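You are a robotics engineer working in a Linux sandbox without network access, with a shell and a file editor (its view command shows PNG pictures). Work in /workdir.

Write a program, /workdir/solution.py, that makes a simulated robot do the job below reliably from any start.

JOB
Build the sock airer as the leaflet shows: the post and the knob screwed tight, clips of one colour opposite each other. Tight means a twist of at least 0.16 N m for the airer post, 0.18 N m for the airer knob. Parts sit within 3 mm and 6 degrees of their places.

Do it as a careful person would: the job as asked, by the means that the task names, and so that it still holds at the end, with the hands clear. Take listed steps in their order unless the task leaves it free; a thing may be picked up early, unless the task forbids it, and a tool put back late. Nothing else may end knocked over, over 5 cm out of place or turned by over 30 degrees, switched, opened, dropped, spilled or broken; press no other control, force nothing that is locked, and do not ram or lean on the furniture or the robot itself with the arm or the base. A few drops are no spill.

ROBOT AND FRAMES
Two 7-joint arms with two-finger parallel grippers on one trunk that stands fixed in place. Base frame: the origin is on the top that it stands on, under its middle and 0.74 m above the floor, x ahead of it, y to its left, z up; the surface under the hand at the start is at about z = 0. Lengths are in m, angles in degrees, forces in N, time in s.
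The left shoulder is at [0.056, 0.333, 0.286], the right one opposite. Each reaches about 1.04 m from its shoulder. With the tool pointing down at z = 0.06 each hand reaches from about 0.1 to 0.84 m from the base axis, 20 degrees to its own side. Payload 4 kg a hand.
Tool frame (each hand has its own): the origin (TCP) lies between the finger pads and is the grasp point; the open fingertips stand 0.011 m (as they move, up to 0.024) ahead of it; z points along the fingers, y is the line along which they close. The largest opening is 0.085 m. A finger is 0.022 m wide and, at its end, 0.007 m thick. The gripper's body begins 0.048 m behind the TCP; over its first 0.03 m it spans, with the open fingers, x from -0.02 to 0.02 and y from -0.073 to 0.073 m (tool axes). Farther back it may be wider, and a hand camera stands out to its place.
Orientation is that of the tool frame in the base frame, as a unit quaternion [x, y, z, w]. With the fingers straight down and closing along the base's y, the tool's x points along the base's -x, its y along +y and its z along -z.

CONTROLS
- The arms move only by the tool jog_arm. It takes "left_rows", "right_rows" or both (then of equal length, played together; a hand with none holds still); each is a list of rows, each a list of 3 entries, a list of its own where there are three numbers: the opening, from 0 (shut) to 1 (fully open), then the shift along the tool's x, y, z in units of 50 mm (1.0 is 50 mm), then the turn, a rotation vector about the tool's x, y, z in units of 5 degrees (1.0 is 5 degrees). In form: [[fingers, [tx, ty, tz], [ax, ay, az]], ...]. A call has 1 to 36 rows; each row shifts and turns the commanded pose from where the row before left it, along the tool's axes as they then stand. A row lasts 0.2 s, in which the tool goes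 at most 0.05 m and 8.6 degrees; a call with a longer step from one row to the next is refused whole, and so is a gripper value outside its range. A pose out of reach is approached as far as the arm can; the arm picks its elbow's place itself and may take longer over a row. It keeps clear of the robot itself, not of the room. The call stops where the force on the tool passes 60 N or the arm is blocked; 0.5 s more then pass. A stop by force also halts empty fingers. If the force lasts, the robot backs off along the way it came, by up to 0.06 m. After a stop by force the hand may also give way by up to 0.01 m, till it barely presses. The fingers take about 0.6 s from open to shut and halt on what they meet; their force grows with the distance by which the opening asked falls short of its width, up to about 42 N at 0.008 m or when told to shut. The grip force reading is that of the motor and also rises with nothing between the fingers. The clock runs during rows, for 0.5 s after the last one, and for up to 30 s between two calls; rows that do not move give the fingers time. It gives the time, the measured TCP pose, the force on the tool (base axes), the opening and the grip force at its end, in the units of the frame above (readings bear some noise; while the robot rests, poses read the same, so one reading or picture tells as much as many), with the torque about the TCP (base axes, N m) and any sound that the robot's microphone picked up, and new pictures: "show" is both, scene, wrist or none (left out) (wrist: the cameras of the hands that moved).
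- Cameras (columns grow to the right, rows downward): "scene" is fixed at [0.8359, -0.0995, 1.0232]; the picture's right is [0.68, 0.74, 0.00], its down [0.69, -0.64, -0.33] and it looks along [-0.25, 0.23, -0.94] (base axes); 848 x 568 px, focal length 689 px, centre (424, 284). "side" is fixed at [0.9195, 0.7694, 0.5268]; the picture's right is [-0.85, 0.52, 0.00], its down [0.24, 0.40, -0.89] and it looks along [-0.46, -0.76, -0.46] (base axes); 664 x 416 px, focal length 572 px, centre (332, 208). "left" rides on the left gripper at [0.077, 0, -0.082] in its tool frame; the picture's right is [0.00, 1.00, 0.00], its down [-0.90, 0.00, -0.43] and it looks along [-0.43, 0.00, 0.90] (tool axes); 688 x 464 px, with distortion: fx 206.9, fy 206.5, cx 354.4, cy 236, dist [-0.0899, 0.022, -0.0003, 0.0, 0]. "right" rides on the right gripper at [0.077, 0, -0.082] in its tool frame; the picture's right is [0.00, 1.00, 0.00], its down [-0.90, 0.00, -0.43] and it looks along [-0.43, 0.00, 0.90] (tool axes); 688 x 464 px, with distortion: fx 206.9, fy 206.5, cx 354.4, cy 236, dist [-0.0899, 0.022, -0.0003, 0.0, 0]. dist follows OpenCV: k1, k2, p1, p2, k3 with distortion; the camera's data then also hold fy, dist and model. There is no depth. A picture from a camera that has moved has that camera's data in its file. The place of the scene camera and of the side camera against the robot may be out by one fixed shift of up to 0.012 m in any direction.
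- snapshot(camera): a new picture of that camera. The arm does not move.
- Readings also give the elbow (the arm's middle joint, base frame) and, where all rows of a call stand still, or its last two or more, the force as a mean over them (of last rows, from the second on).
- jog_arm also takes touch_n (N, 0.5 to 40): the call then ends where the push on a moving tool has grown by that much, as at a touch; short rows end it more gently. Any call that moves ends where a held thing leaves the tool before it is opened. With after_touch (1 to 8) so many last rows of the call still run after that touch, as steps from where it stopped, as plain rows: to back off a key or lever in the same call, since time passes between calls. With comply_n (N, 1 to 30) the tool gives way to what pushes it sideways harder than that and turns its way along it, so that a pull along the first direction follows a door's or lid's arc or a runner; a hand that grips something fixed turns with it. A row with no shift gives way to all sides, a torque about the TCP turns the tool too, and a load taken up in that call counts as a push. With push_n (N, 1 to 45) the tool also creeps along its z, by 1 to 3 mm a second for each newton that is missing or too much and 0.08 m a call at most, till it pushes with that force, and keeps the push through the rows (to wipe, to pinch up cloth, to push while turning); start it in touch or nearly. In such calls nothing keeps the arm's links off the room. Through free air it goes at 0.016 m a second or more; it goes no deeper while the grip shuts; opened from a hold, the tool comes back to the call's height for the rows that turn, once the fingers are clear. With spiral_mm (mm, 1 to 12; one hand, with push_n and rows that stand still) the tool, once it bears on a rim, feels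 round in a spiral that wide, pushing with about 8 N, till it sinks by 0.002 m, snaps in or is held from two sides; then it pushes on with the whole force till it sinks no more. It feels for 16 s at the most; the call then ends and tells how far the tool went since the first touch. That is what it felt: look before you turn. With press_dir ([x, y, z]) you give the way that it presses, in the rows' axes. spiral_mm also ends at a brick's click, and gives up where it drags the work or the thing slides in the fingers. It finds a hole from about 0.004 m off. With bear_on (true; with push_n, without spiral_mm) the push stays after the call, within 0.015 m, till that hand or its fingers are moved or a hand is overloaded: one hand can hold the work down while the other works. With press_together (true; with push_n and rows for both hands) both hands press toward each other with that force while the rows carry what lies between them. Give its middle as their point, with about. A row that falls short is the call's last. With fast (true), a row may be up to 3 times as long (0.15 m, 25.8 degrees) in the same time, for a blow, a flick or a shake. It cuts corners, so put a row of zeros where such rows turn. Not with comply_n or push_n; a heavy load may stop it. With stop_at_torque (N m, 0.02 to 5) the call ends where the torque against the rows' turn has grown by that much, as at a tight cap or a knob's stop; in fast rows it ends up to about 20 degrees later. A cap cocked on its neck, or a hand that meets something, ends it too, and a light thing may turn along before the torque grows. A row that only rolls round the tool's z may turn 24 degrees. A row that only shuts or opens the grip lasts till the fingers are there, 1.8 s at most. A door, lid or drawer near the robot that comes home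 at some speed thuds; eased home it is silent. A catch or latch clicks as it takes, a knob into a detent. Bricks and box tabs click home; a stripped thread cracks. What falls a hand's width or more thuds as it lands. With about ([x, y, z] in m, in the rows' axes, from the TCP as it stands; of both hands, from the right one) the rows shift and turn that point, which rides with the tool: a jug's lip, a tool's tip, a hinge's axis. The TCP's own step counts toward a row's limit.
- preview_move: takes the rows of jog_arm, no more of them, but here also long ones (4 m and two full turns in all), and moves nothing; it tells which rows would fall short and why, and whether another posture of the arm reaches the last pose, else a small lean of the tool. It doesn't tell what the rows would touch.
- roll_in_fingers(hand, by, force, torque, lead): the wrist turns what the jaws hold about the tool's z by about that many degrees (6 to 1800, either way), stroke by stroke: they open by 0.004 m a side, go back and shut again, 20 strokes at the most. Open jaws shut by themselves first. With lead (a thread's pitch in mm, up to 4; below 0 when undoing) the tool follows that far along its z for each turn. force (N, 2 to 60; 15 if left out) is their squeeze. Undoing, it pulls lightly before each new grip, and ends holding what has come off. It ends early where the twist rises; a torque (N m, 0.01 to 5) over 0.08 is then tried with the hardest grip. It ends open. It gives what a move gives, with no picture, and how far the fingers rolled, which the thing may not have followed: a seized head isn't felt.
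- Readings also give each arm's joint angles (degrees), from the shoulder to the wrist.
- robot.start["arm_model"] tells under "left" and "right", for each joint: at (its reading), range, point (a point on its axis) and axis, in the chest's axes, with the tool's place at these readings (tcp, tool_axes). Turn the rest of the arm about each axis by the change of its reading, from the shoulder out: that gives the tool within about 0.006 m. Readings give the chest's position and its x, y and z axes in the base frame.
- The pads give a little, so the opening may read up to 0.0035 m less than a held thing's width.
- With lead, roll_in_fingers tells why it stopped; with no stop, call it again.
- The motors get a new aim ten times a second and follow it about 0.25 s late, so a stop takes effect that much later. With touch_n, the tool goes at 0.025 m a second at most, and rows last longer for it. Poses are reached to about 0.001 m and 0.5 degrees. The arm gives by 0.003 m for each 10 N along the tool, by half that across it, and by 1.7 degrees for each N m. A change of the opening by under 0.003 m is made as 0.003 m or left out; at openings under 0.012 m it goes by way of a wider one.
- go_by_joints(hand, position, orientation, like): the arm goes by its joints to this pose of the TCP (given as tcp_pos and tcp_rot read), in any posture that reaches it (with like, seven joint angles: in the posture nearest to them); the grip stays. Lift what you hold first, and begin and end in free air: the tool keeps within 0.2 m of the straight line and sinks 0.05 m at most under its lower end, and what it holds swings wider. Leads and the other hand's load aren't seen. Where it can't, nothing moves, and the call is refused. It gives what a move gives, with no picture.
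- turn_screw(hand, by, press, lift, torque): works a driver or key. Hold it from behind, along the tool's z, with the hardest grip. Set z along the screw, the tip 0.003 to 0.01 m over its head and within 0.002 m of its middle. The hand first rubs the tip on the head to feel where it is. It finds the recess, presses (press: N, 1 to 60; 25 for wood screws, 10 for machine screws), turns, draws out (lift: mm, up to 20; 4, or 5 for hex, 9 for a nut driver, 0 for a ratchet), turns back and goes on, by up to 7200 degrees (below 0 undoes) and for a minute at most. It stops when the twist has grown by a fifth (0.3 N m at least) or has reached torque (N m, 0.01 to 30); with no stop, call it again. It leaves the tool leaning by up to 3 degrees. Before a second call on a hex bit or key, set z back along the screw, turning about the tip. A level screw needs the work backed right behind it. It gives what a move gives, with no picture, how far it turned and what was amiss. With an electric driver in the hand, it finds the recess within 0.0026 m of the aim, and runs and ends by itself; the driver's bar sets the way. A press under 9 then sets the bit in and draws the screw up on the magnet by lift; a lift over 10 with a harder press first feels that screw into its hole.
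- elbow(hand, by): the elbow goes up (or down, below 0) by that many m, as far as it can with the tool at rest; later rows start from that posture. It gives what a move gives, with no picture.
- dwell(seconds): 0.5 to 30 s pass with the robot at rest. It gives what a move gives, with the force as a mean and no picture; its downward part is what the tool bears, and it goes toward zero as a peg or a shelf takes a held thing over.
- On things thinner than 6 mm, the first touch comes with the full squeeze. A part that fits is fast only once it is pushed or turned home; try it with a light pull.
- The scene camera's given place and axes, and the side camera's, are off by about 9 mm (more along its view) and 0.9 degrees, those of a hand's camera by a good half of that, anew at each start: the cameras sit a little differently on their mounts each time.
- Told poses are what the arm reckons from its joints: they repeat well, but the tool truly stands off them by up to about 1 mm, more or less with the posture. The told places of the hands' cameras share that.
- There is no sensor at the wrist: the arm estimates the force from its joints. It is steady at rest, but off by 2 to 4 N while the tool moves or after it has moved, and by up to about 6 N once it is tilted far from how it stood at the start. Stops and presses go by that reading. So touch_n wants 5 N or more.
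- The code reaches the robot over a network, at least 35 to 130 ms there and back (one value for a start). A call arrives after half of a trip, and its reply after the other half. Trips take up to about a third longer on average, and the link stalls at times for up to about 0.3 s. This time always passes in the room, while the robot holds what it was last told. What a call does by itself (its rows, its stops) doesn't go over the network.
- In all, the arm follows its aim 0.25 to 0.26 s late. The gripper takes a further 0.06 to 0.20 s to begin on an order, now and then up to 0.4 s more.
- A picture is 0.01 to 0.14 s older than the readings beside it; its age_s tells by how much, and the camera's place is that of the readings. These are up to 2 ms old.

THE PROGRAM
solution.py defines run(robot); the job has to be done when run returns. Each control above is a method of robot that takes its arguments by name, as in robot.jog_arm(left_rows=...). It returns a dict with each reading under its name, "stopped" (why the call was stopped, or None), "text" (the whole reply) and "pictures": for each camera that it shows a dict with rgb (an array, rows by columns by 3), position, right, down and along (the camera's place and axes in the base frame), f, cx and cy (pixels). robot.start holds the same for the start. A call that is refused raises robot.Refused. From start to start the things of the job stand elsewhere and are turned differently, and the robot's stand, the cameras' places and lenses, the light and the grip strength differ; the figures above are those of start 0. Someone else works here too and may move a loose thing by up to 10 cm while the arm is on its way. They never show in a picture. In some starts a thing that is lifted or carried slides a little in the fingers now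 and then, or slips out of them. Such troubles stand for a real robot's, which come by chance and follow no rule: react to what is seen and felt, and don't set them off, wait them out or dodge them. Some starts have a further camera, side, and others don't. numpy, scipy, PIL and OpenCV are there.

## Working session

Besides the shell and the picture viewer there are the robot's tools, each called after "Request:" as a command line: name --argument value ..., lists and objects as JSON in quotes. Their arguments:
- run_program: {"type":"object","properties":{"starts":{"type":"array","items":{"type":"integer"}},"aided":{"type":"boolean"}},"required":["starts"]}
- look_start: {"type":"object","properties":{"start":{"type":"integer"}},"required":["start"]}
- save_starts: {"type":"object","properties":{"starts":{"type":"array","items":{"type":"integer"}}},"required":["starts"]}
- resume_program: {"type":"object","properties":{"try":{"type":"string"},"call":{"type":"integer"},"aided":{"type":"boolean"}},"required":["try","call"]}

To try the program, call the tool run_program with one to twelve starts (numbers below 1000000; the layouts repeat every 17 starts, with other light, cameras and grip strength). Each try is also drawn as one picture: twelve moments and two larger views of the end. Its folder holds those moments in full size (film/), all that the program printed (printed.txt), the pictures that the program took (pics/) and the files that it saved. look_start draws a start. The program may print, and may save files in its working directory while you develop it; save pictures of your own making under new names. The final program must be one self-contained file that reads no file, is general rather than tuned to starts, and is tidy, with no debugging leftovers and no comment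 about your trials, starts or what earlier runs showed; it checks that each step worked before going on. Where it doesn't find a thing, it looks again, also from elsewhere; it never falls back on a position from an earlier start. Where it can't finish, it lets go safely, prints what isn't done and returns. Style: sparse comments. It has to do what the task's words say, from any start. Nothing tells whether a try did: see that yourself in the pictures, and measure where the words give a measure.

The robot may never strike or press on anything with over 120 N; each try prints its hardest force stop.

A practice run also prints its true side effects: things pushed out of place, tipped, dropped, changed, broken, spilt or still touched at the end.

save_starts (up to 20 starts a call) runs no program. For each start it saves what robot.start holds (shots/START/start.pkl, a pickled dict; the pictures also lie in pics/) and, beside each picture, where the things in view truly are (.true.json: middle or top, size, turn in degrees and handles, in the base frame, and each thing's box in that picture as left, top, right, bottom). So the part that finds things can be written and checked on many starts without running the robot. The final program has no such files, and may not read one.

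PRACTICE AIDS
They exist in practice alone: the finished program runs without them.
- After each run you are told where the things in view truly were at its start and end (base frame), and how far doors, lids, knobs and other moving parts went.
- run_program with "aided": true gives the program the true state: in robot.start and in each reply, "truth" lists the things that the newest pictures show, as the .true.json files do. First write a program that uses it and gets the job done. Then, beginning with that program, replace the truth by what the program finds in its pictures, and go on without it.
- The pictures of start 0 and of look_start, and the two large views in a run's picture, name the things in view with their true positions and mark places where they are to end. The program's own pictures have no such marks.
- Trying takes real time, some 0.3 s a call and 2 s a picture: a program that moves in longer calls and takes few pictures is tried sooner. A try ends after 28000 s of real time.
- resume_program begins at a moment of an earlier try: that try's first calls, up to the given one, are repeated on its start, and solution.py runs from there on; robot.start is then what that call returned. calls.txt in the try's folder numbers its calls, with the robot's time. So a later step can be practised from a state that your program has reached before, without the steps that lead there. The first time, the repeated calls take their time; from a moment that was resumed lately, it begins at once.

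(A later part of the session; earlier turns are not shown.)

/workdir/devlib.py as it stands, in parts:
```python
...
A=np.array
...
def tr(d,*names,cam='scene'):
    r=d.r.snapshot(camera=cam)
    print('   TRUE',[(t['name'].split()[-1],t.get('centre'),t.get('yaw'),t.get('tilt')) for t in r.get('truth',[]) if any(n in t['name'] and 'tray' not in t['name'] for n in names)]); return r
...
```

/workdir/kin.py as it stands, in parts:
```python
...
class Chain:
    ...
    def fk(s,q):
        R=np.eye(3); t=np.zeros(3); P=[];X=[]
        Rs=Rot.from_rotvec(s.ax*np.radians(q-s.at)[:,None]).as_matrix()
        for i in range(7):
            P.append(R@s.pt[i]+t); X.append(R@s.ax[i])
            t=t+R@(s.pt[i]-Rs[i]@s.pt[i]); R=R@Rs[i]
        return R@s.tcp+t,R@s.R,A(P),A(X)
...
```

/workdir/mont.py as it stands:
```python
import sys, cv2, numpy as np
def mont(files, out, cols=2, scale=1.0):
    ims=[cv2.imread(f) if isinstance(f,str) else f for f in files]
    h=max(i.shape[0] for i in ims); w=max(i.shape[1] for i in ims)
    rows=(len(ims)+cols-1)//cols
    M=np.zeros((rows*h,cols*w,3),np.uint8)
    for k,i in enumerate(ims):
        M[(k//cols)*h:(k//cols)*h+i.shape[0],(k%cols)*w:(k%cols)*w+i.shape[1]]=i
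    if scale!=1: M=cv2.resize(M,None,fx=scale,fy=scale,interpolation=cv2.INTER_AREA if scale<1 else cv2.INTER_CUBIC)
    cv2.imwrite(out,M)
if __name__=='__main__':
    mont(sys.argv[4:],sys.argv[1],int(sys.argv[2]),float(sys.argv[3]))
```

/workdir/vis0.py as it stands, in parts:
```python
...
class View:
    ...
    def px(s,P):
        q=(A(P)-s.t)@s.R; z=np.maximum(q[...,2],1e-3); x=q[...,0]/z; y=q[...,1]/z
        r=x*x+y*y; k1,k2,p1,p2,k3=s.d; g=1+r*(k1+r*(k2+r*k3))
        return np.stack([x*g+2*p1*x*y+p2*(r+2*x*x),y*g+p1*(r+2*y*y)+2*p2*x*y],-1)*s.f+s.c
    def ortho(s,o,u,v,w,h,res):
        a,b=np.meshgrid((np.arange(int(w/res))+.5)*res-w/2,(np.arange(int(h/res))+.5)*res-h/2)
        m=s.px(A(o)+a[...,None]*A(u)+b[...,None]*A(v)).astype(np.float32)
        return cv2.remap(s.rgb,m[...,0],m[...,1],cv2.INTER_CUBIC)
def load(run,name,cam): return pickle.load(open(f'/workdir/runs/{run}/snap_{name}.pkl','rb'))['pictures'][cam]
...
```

View /workdir/view/a.png

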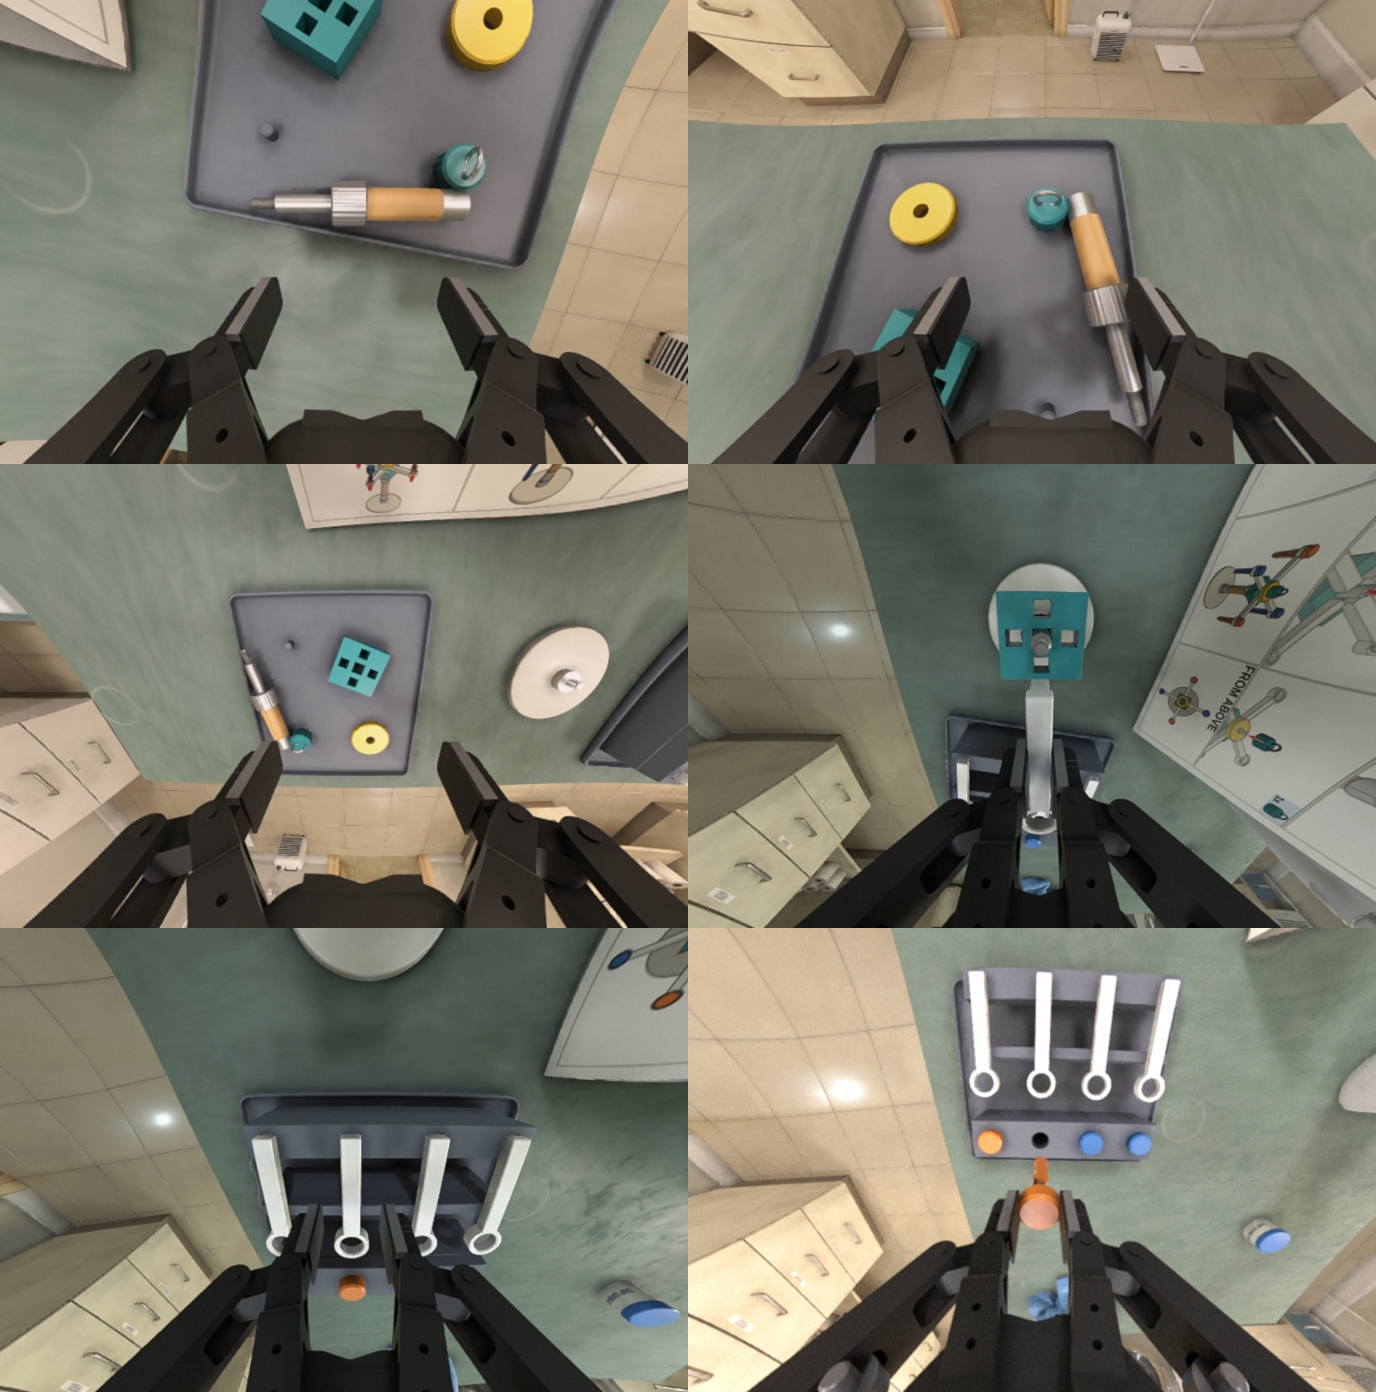

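```bash
cd /workdir && python3 - <<'E'
from vis0 import *
from mont import mont
ims=[]
def crop(run,n,c,x,y,w=110,h=90,s=4):
    im=load(run,n,c)['rgb'][:,:,::-1]
    return cv2.resize(im[max(0,y-h//2):max(0,y-h//2)+h,x-w//2:x-w//2+w].copy(),None,fx=s,fy=s,interpolation=cv2.INTER_CUBIC)
ims=[crop('006_start0','post0','right',460,170),crop('006_start0','knob0','right',360,210),crop('006_start0','post0','right',490,30),crop('006_start0','post0','right',310,205),crop('013_start7','armover','left',354,190,110,90),crop('005_start0','clipup','left',352,265)]
mont(ims,'view/a.png',3,1.0)
ims=[load(r,n,c)['rgb'][:,:,::-1].copy() for r,n,c in [('006_start0','knob1','right'),('005_start0','footside','right'),('005_start0','clipside','right'),('007_start7','over','right')]]
mont(ims,'view/b.png',2,1.0)
E
```

```text
(no output)
```

View /workdir/view/a.png

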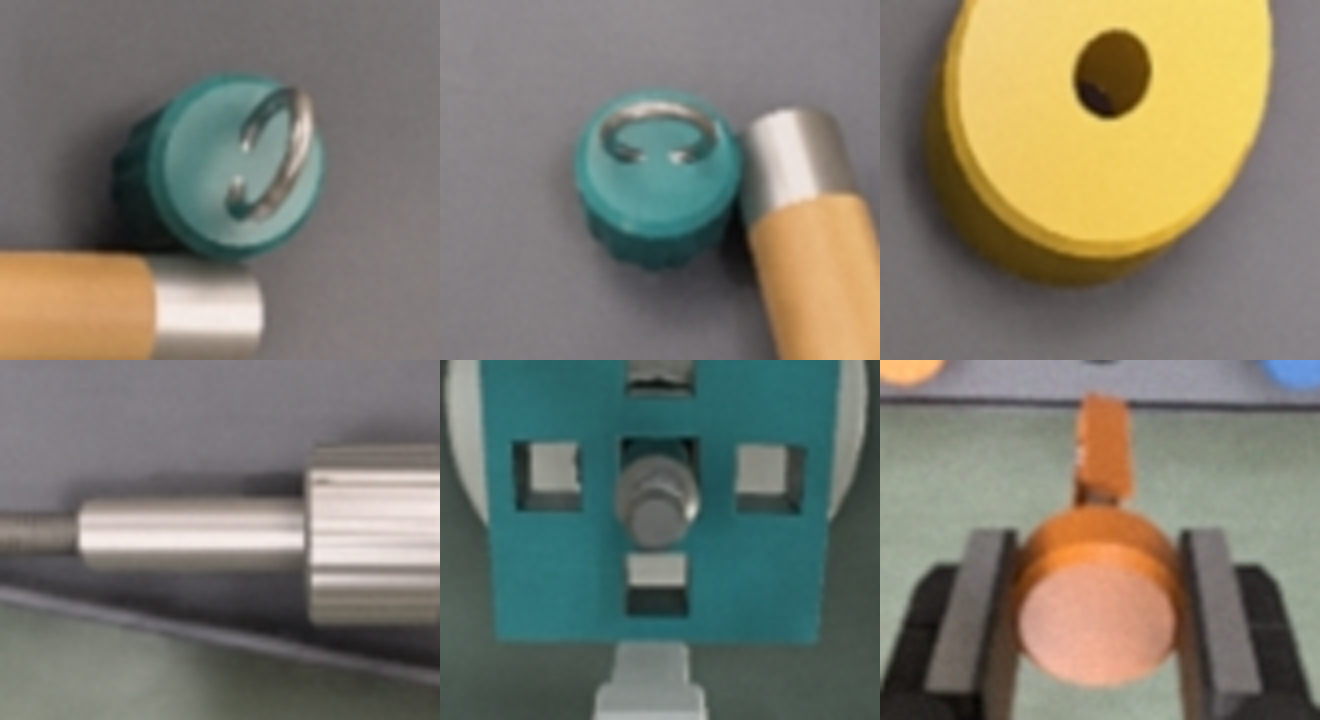

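View /workdir/view/b.png

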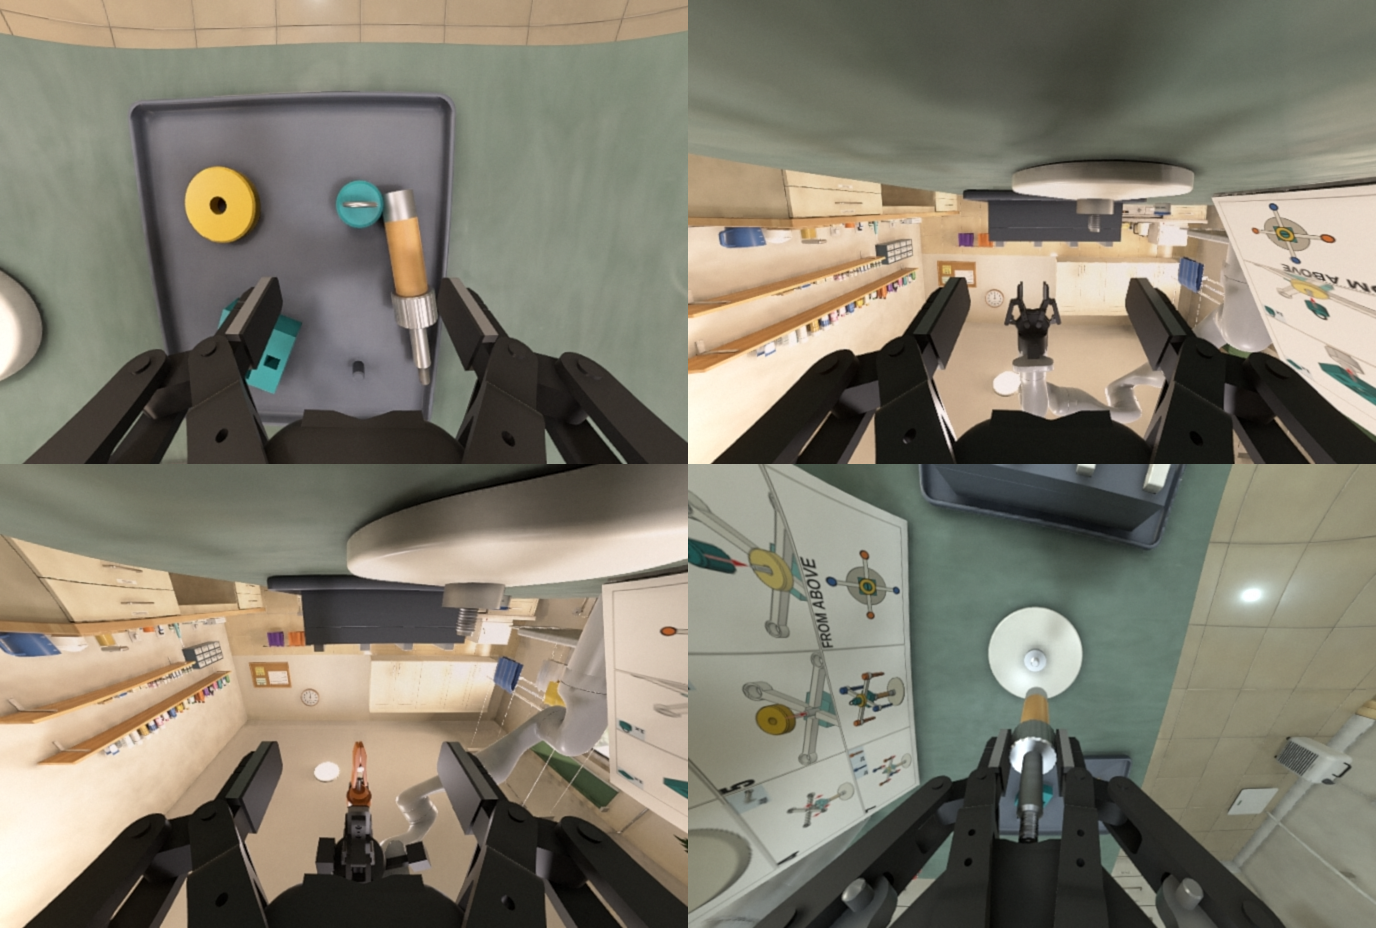

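```bash
cd /workdir && cat > lay.py <<'E'
import json,pickle,glob,numpy as np
from kin import *
from devlib import down
def truth(k):
    T={}
    for f in sorted(glob.glob(f'/workdir/shots/{k}/pics/*.true.json')):
        for t in json.load(open(f))['things']:
            if 'centre' in t and not any(np.allclose(t['centre'],u['centre']) for u in T.get(t['name'],[])): T.setdefault(t['name'],[]).append(t)
    return T
if __name__=='__main__':
  for k in range(17):
    s=pickle.load(open(f'shots/{k}/start.pkl','rb')); T=truth(k)
    f=A(T['airer foot'][0]['centre']); out=[]
    for h in('left','right'):
        c=Chain(s['arm_model'][h],A(s['chest position'])); P=c.fk(c.at)[2]
        sh=P[1]; out.append(np.hypot(*(f-sh)[:2]))
    L=[np.linalg.norm(P[3]-P[1]),np.linalg.norm(P[5]-P[3]),np.linalg.norm(c.tcp-P[5])]
    p=T['airer post'][0]; tr=T['airer post tray'][0]
    a=np.radians(p.get('yaw',0)); d=A([np.cos(a),np.sin(a)]); b=np.radians(tr['yaw']); M=A([[np.cos(b),-np.sin(b)],[np.sin(b),np.cos(b)]])
    rel=lambda n:np.round((A(T[n][0]['centre'][:2])-tr['centre'][:2])@M*1000).astype(int)
    print(k,np.round(s['chest position'],3),'foot',f[:2],'dL %.2f dR %.2f'%tuple(out),'tray',tr['centre'][:2],tr['size'][:2],'post',rel('airer post'),round(p.get('yaw',0)-tr['yaw']),'hub',rel('airer hub'),'disc',rel('lock disc'),'knob',rel('airer knob'),'clipy',max(t['centre'][1] for t in T['blue sock clip']))
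  print(L,sh)
E
python3 lay.py
```

```text
0 [-0.    -0.     0.286] foot [0.487 0.071] dL 0.50 dR 0.59 tray [0.524, -0.225] [0.228, 0.268] post [-88   3] -79 hub [32 50] disc [ 50 -60] knob [-50 -60] clipy 0.376
1 [-0.     0.     0.286] foot [ 0.462 -0.037] dL 0.55 dR 0.50 tray [0.524, -0.351] [0.228, 0.268] post [-84  45] -108 hub [50 60] disc [ 47 -29] knob [-20 -70] clipy 0.281
2 [-0.     0.     0.286] foot [ 0.461 -0.013] dL 0.53 dR 0.51 tray [0.474, -0.275] [0.228, 0.268] post [-10 -11] 19 hub [50 60] disc [ 50 -60] knob [-50 -60] clipy 0.34
3 [-0.     0.     0.286] foot [ 0.469 -0.014] dL 0.54 dR 0.52 tray [0.526, -0.326] [0.228, 0.268] post [-83  36] 73 hub [32 63] disc [ 67 -63] knob [-15 -71] clipy 0.285
4 [ 0.    -0.     0.286] foot [0.528 0.013] dL 0.57 dR 0.58 tray [0.539, -0.238] [0.228, 0.268] post [-82   4] -87 hub [66 45] disc [ 49 -61] knob [-51 -60] clipy 0.369
5 [-0.    -0.     0.286] foot [0.516 0.008] dL 0.56 dR 0.57 tray [0.538, -0.227] [0.228, 0.268] post [-91  54] -76 hub [41 57] disc [ 21 -65] knob [-49 -61] clipy 0.385
6 [0.    0.    0.286] foot [0.508 0.057] dL 0.53 dR 0.59 tray [0.524, -0.225] [0.228, 0.268] post [-20  27] -105 hub [63 16] disc [ 47 -79] knob [-50 -60] clipy 0.383
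7 [0.    0.    0.286] foot [0.488 0.015] dL 0.54 dR 0.55 tray [0.524, -0.275] [0.228, 0.268] post [-50  75] 0 hub [22 43] disc [ 32 -73] knob [-26 -53] clipy 0.351
8 [0.    0.    0.286] foot [ 0.477 -0.005] dL 0.54 dR 0.53 tray [0.529, -0.306] [0.228, 0.268] post [-45  28] -33 hub [49 60] disc [ 61 -32] knob [ -5 -80] clipy 0.348
9 [-0.    -0.     0.286] foot [ 0.497 -0.007] dL 0.56 dR 0.54 tray [0.524, -0.325] [0.228, 0.268] post [-16  23] -108 hub [50 33] disc [ 37 -75] knob [-50 -60] clipy 0.297
10 [-0.     0.     0.286] foot [0.508 0.032] dL 0.54 dR 0.58 tray [0.541, -0.232] [0.228, 0.268] post [-29  49] 0 hub [37 63] disc [ 50 -60] knob [-50 -60] clipy 0.372Traceback (most recent call last):
  File "/workdir/lay.py", line 18, in <module>
    p=T['airer post'][0]; tr=T['airer post tray'][0]
                             ~^^^^^^^^^^^^^^^^^^^
KeyError: 'airer post tray'
```

```bash
cd /workdir && cat > /tmp/l2.py <<'E'
import sys; sys.path.insert(0,'/workdir')
from lay import *
import cv2
from mont import mont
ims=[]
for k in range(17):
    s=pickle.load(open(f'shots/{k}/start.pkl','rb')); T=truth(k)
    f=A(T['airer foot'][0]['centre'])
    if k>10: print(k,f[:2],'dL %.2f dR %.2f'%(np.hypot(*(f[:2]-[.061,.335])),np.hypot(*(f[:2]-[.061,-.335]))),max(t['centre'][1] for t in T['blue sock clip']), [ (n,T[n][0]['centre']) for n in ('airer post',) if n in T])
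    from vis0 import View
    v=View(s['pictures']['right']); c=T['airer hub'][0]['centre']
    ims.append(np.clip(v.ortho([c[0]+.04,c[1]-.04,0.015],[0,1,0],[1,0,0],.32,.34,.001)[:,:,::-1],0,255).astype(np.uint8))
mont(ims,'view/a.png',6,0.75)
c=Chain(s['arm_model']['left'],A(s['chest position'])); P=c.fk(c.at)[2]
print([np.linalg.norm(P[3]-P[1]),np.linalg.norm(P[5]-P[3]),np.linalg.norm(c.tcp-P[5])],P[1])
E
python3 /tmp/l2.py
```

```text
11 [ 0.507 -0.031] dL 0.58 dR 0.54 0.285 [('airer post', [0.447, -0.367, 0.019])]
12 [0.482 0.066] dL 0.50 dR 0.58 0.411 [('airer post', [0.512, -0.243, 0.019])]
13 [ 0.528 -0.095] dL 0.63 dR 0.53 0.222 [('airer post', [0.554, -0.462, 0.019])]
14 [ 0.474 -0.12 ] dL 0.61 dR 0.47 0.229 [('airer post', [0.481, -0.43, 0.019])]
15 [0.441 0.117] dL 0.44 dR 0.59 0.448 [('airer post', [0.475, -0.2, 0.019])]
16 [0.49 0.07] dL 0.50 dR 0.59 0.428 [('airer post', [0.472, -0.244, 0.019])]
[np.float64(0.42083433795259617), np.float64(0.31446336829589544), np.float64(0.3095002100160838)] [0.0604 0.3355 0.2857]
```

View /workdir/view/a.png

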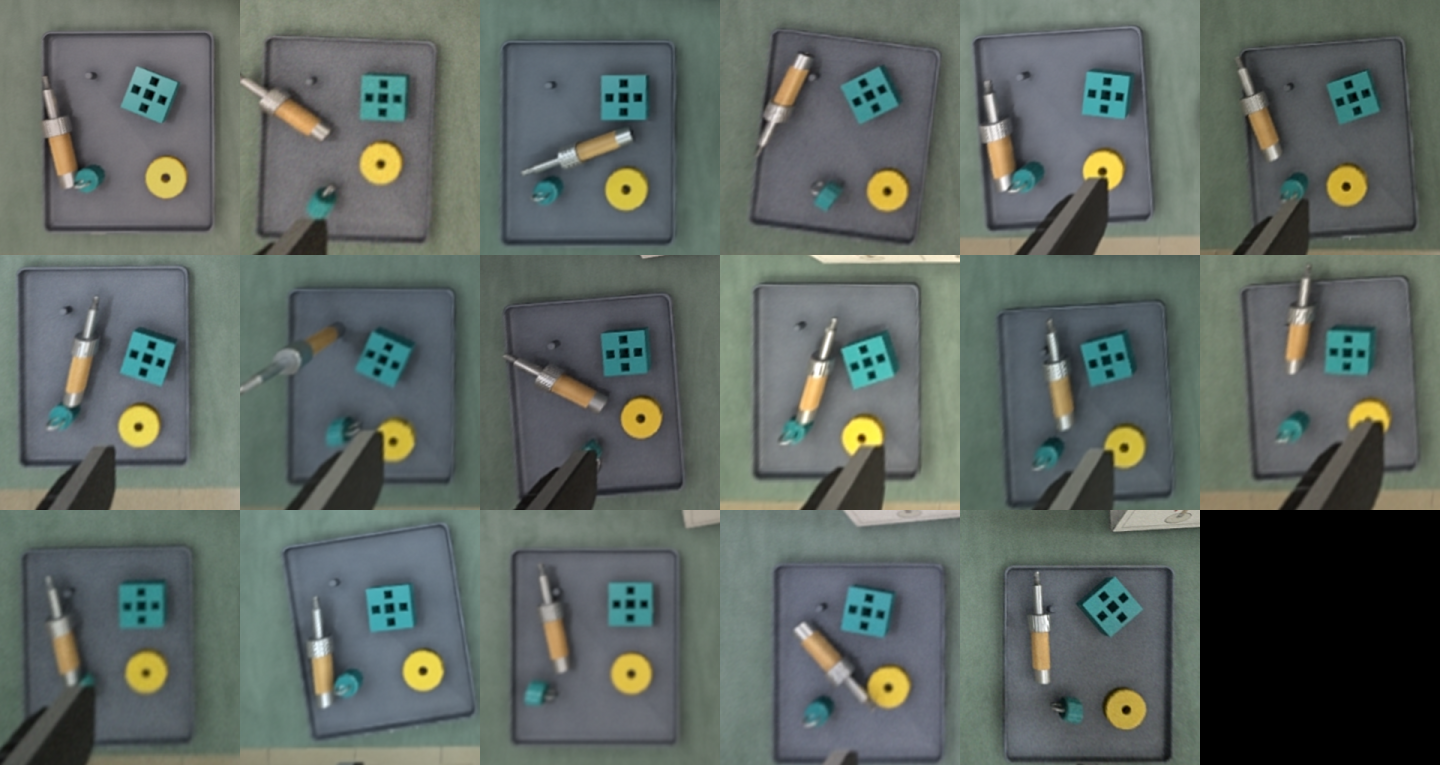

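```bash
cd /workdir
cat > /tmp/c.py <<'E'
import sys; sys.path.insert(0,'/workdir')
from lay import *
import cv2
from vis0 import View
np.set_printoptions(precision=2,suppress=True,linewidth=220)
def col(v,P):
    p=v.px(A(P)); 
    if not((p>3).all() and (p[:,0]<684).all() and (p[:,1]<275).all()): return None
    return np.median(v.rgb[p[:,1].astype(int),p[:,0].astype(int)],0)
S={}
for k in range(17):
    s=pickle.load(open(f'shots/{k}/start.pkl','rb')); T=truth(k)
    for h in('right','left'):
        v=View(s['pictures'][h]); c=s[h+'_tcp_pos']
        o=v.ortho([0.5,c[1],0],[0,1,0],[1,0,0],.9,.3,.004).reshape(-1,3)
        g=o[(o[:,1]>o[:,0]*1.03)&(o[:,1]>o[:,2]*.98)&(o[:,1]>45)]; tab=np.median(g,0)
        S.setdefault('table',[]).append(tab)
        def add(n,P):
            q=col(v,P)
            if q is not None: S.setdefault(n,[]).append(q/tab*[100,120,108])
        ring=lambda c,r,z:[[c[0]+r*np.cos(a),c[1]+r*np.sin(a),z] for a in np.arange(12)*np.pi/6]
        add('hub',ring(T['airer hub'][0]['centre'],.012,.024)+ring(T['airer hub'][0]['centre'],.022,.024)); add('disc',ring(T['lock disc'][0]['centre'],.015,.014)); add('foot',ring(T['airer foot'][0]['centre'],.04,.016))
        add('tray',ring(T['airer hub'][0]['centre'],.055,.004))
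        for n in('blue sock clip','orange sock clip'):
            for t in T[n]: add(n,ring(t['centre'],.003,.086))
        for t in T['airer arm']:
            q=v.px(A(ring(t['centre'],.008,.084)))
            if (q>3).all() and q[:,1].max()<275 and q[:,0].max()<684:
                u=v.rgb[q[:,1].astype(int),q[:,0].astype(int)]; S.setdefault('arm',[]).append(u[u.sum(1).argmax()]/tab*[100,120,108])
        if h=='right':
            p=T['airer post'][0]['centre']; o=v.ortho(p,[0,1,0],[1,0,0],.1,.1,.002).reshape(-1,3)/tab*[100,120,108]
            hs=cv2.cvtColor(o[None].astype(np.float32),cv2.COLOR_RGB2HSV)[0]; m=(hs[:,0]<42)&(hs[:,1]>.3)
            if m.sum()>20: S.setdefault('wood',[]).append(np.median(o[m],0))
for n,v in S.items():
    v=A(v,np.float32); hs=cv2.cvtColor(v[None],cv2.COLOR_RGB2HSV)[0]
    print(n,len(v),np.median(v,0),'H',np.percentile(hs[:,0],[0,10,50,90,100]),'S',np.percentile(hs[:,1],[0,10,50,90,100]),'V',np.percentile(hs[:,2],[0,10,50,90,100]))
from vis0 import load
for k in range(7):
    v=View(load('006_start0',f'hubR{k}','right')); print(np.median(v.ortho([.42,-.05,0],[0,1,0],[1,0,0],.04,.04,.002).reshape(-1,3),0),np.median(v.ortho([.474,-.193,0.024],[0,1,0],[1,0,0],.04,.04,.002).reshape(-1,3),0))
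E
python3 /tmp/c.py
```

```text
table 34 [113.99 129.96 115.55] H [ 75.55  91.97 127.56 153.18 164.21] S [0.09 0.11 0.14 0.17 0.18] V [101.28 113.02 129.96 148.77 155.68]
hub 26 [ 58.74 139.18 141.93] H [180.85 181.23 182.38 183.33 183.91] S [0.48 0.51 0.59 0.61 0.62] V [120.79 127.06 141.93 151.49 158.72]
disc 23 [197.94 189.46  66.85] H [49.4  50.86 52.52 57.07 67.35] S [0.24 0.52 0.67 0.7  0.71] V [121.94 159.41 197.94 219.5  226.15]
foot 31 [199.18 208.82 199.98] H [ 80.48  89.11 106.5  142.97 201.93] S [0.04 0.05 0.06 0.07 0.1 ] V [188.67 196.36 208.98 220.25 228.68]
tray 26 [ 85.83  99.02 106.84] H [194.58 199.6  205.18 208.01 209.19] S [0.14 0.16 0.18 0.22 0.28] V [ 95.21 100.72 106.84 112.5  116.95]
orange sock clip 29 [192.67 142.98  86.  ] H [26.26 27.37 29.59 40.66 46.7 ] S [0.26 0.35 0.58 0.73 0.83] V [ 74.19 130.26 192.67 222.87 232.03]
arm 94 [203.85 214.94 213.06] H [ 45.68  91.01 156.61 201.31 204.55] S [0.03 0.04 0.06 0.11 0.15] V [180.38 196.72 217.19 247.15 274.99]
wood 17 [174.44 146.55  97.81] H [35.49 37.63 39.25 40.02 40.79] S [0.39 0.42 0.43 0.46 0.51] V [111.49 148.61 174.44 178.19 179.59]
blue sock clip 60 [ 82.98 125.3  179.6 ] H [138.18 207.77 213.24 214.77 216.35] S [0.15 0.33 0.53 0.61 0.7 ] V [ 83.08 130.29 179.6  205.4  231.44]
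[129.05 134.21 117.78] [ 93.28 174.76 174.  ]
[120.8  125.53 109.45] [ 80.84 159.76 160.05]
[118.24 121.6  106.  ] [ 88.38 148.48 144.47]
[0. 0. 0.] [ 58.39 132.3  129.26]
[124.92 130.17 113.81] [ 66.17 140.38 137.58]
[41.07 38.61 34.93] [ 75.14 168.96 169.07]
[129.75 135.65 119.22] [ 98.94 171.44 171.52]
```

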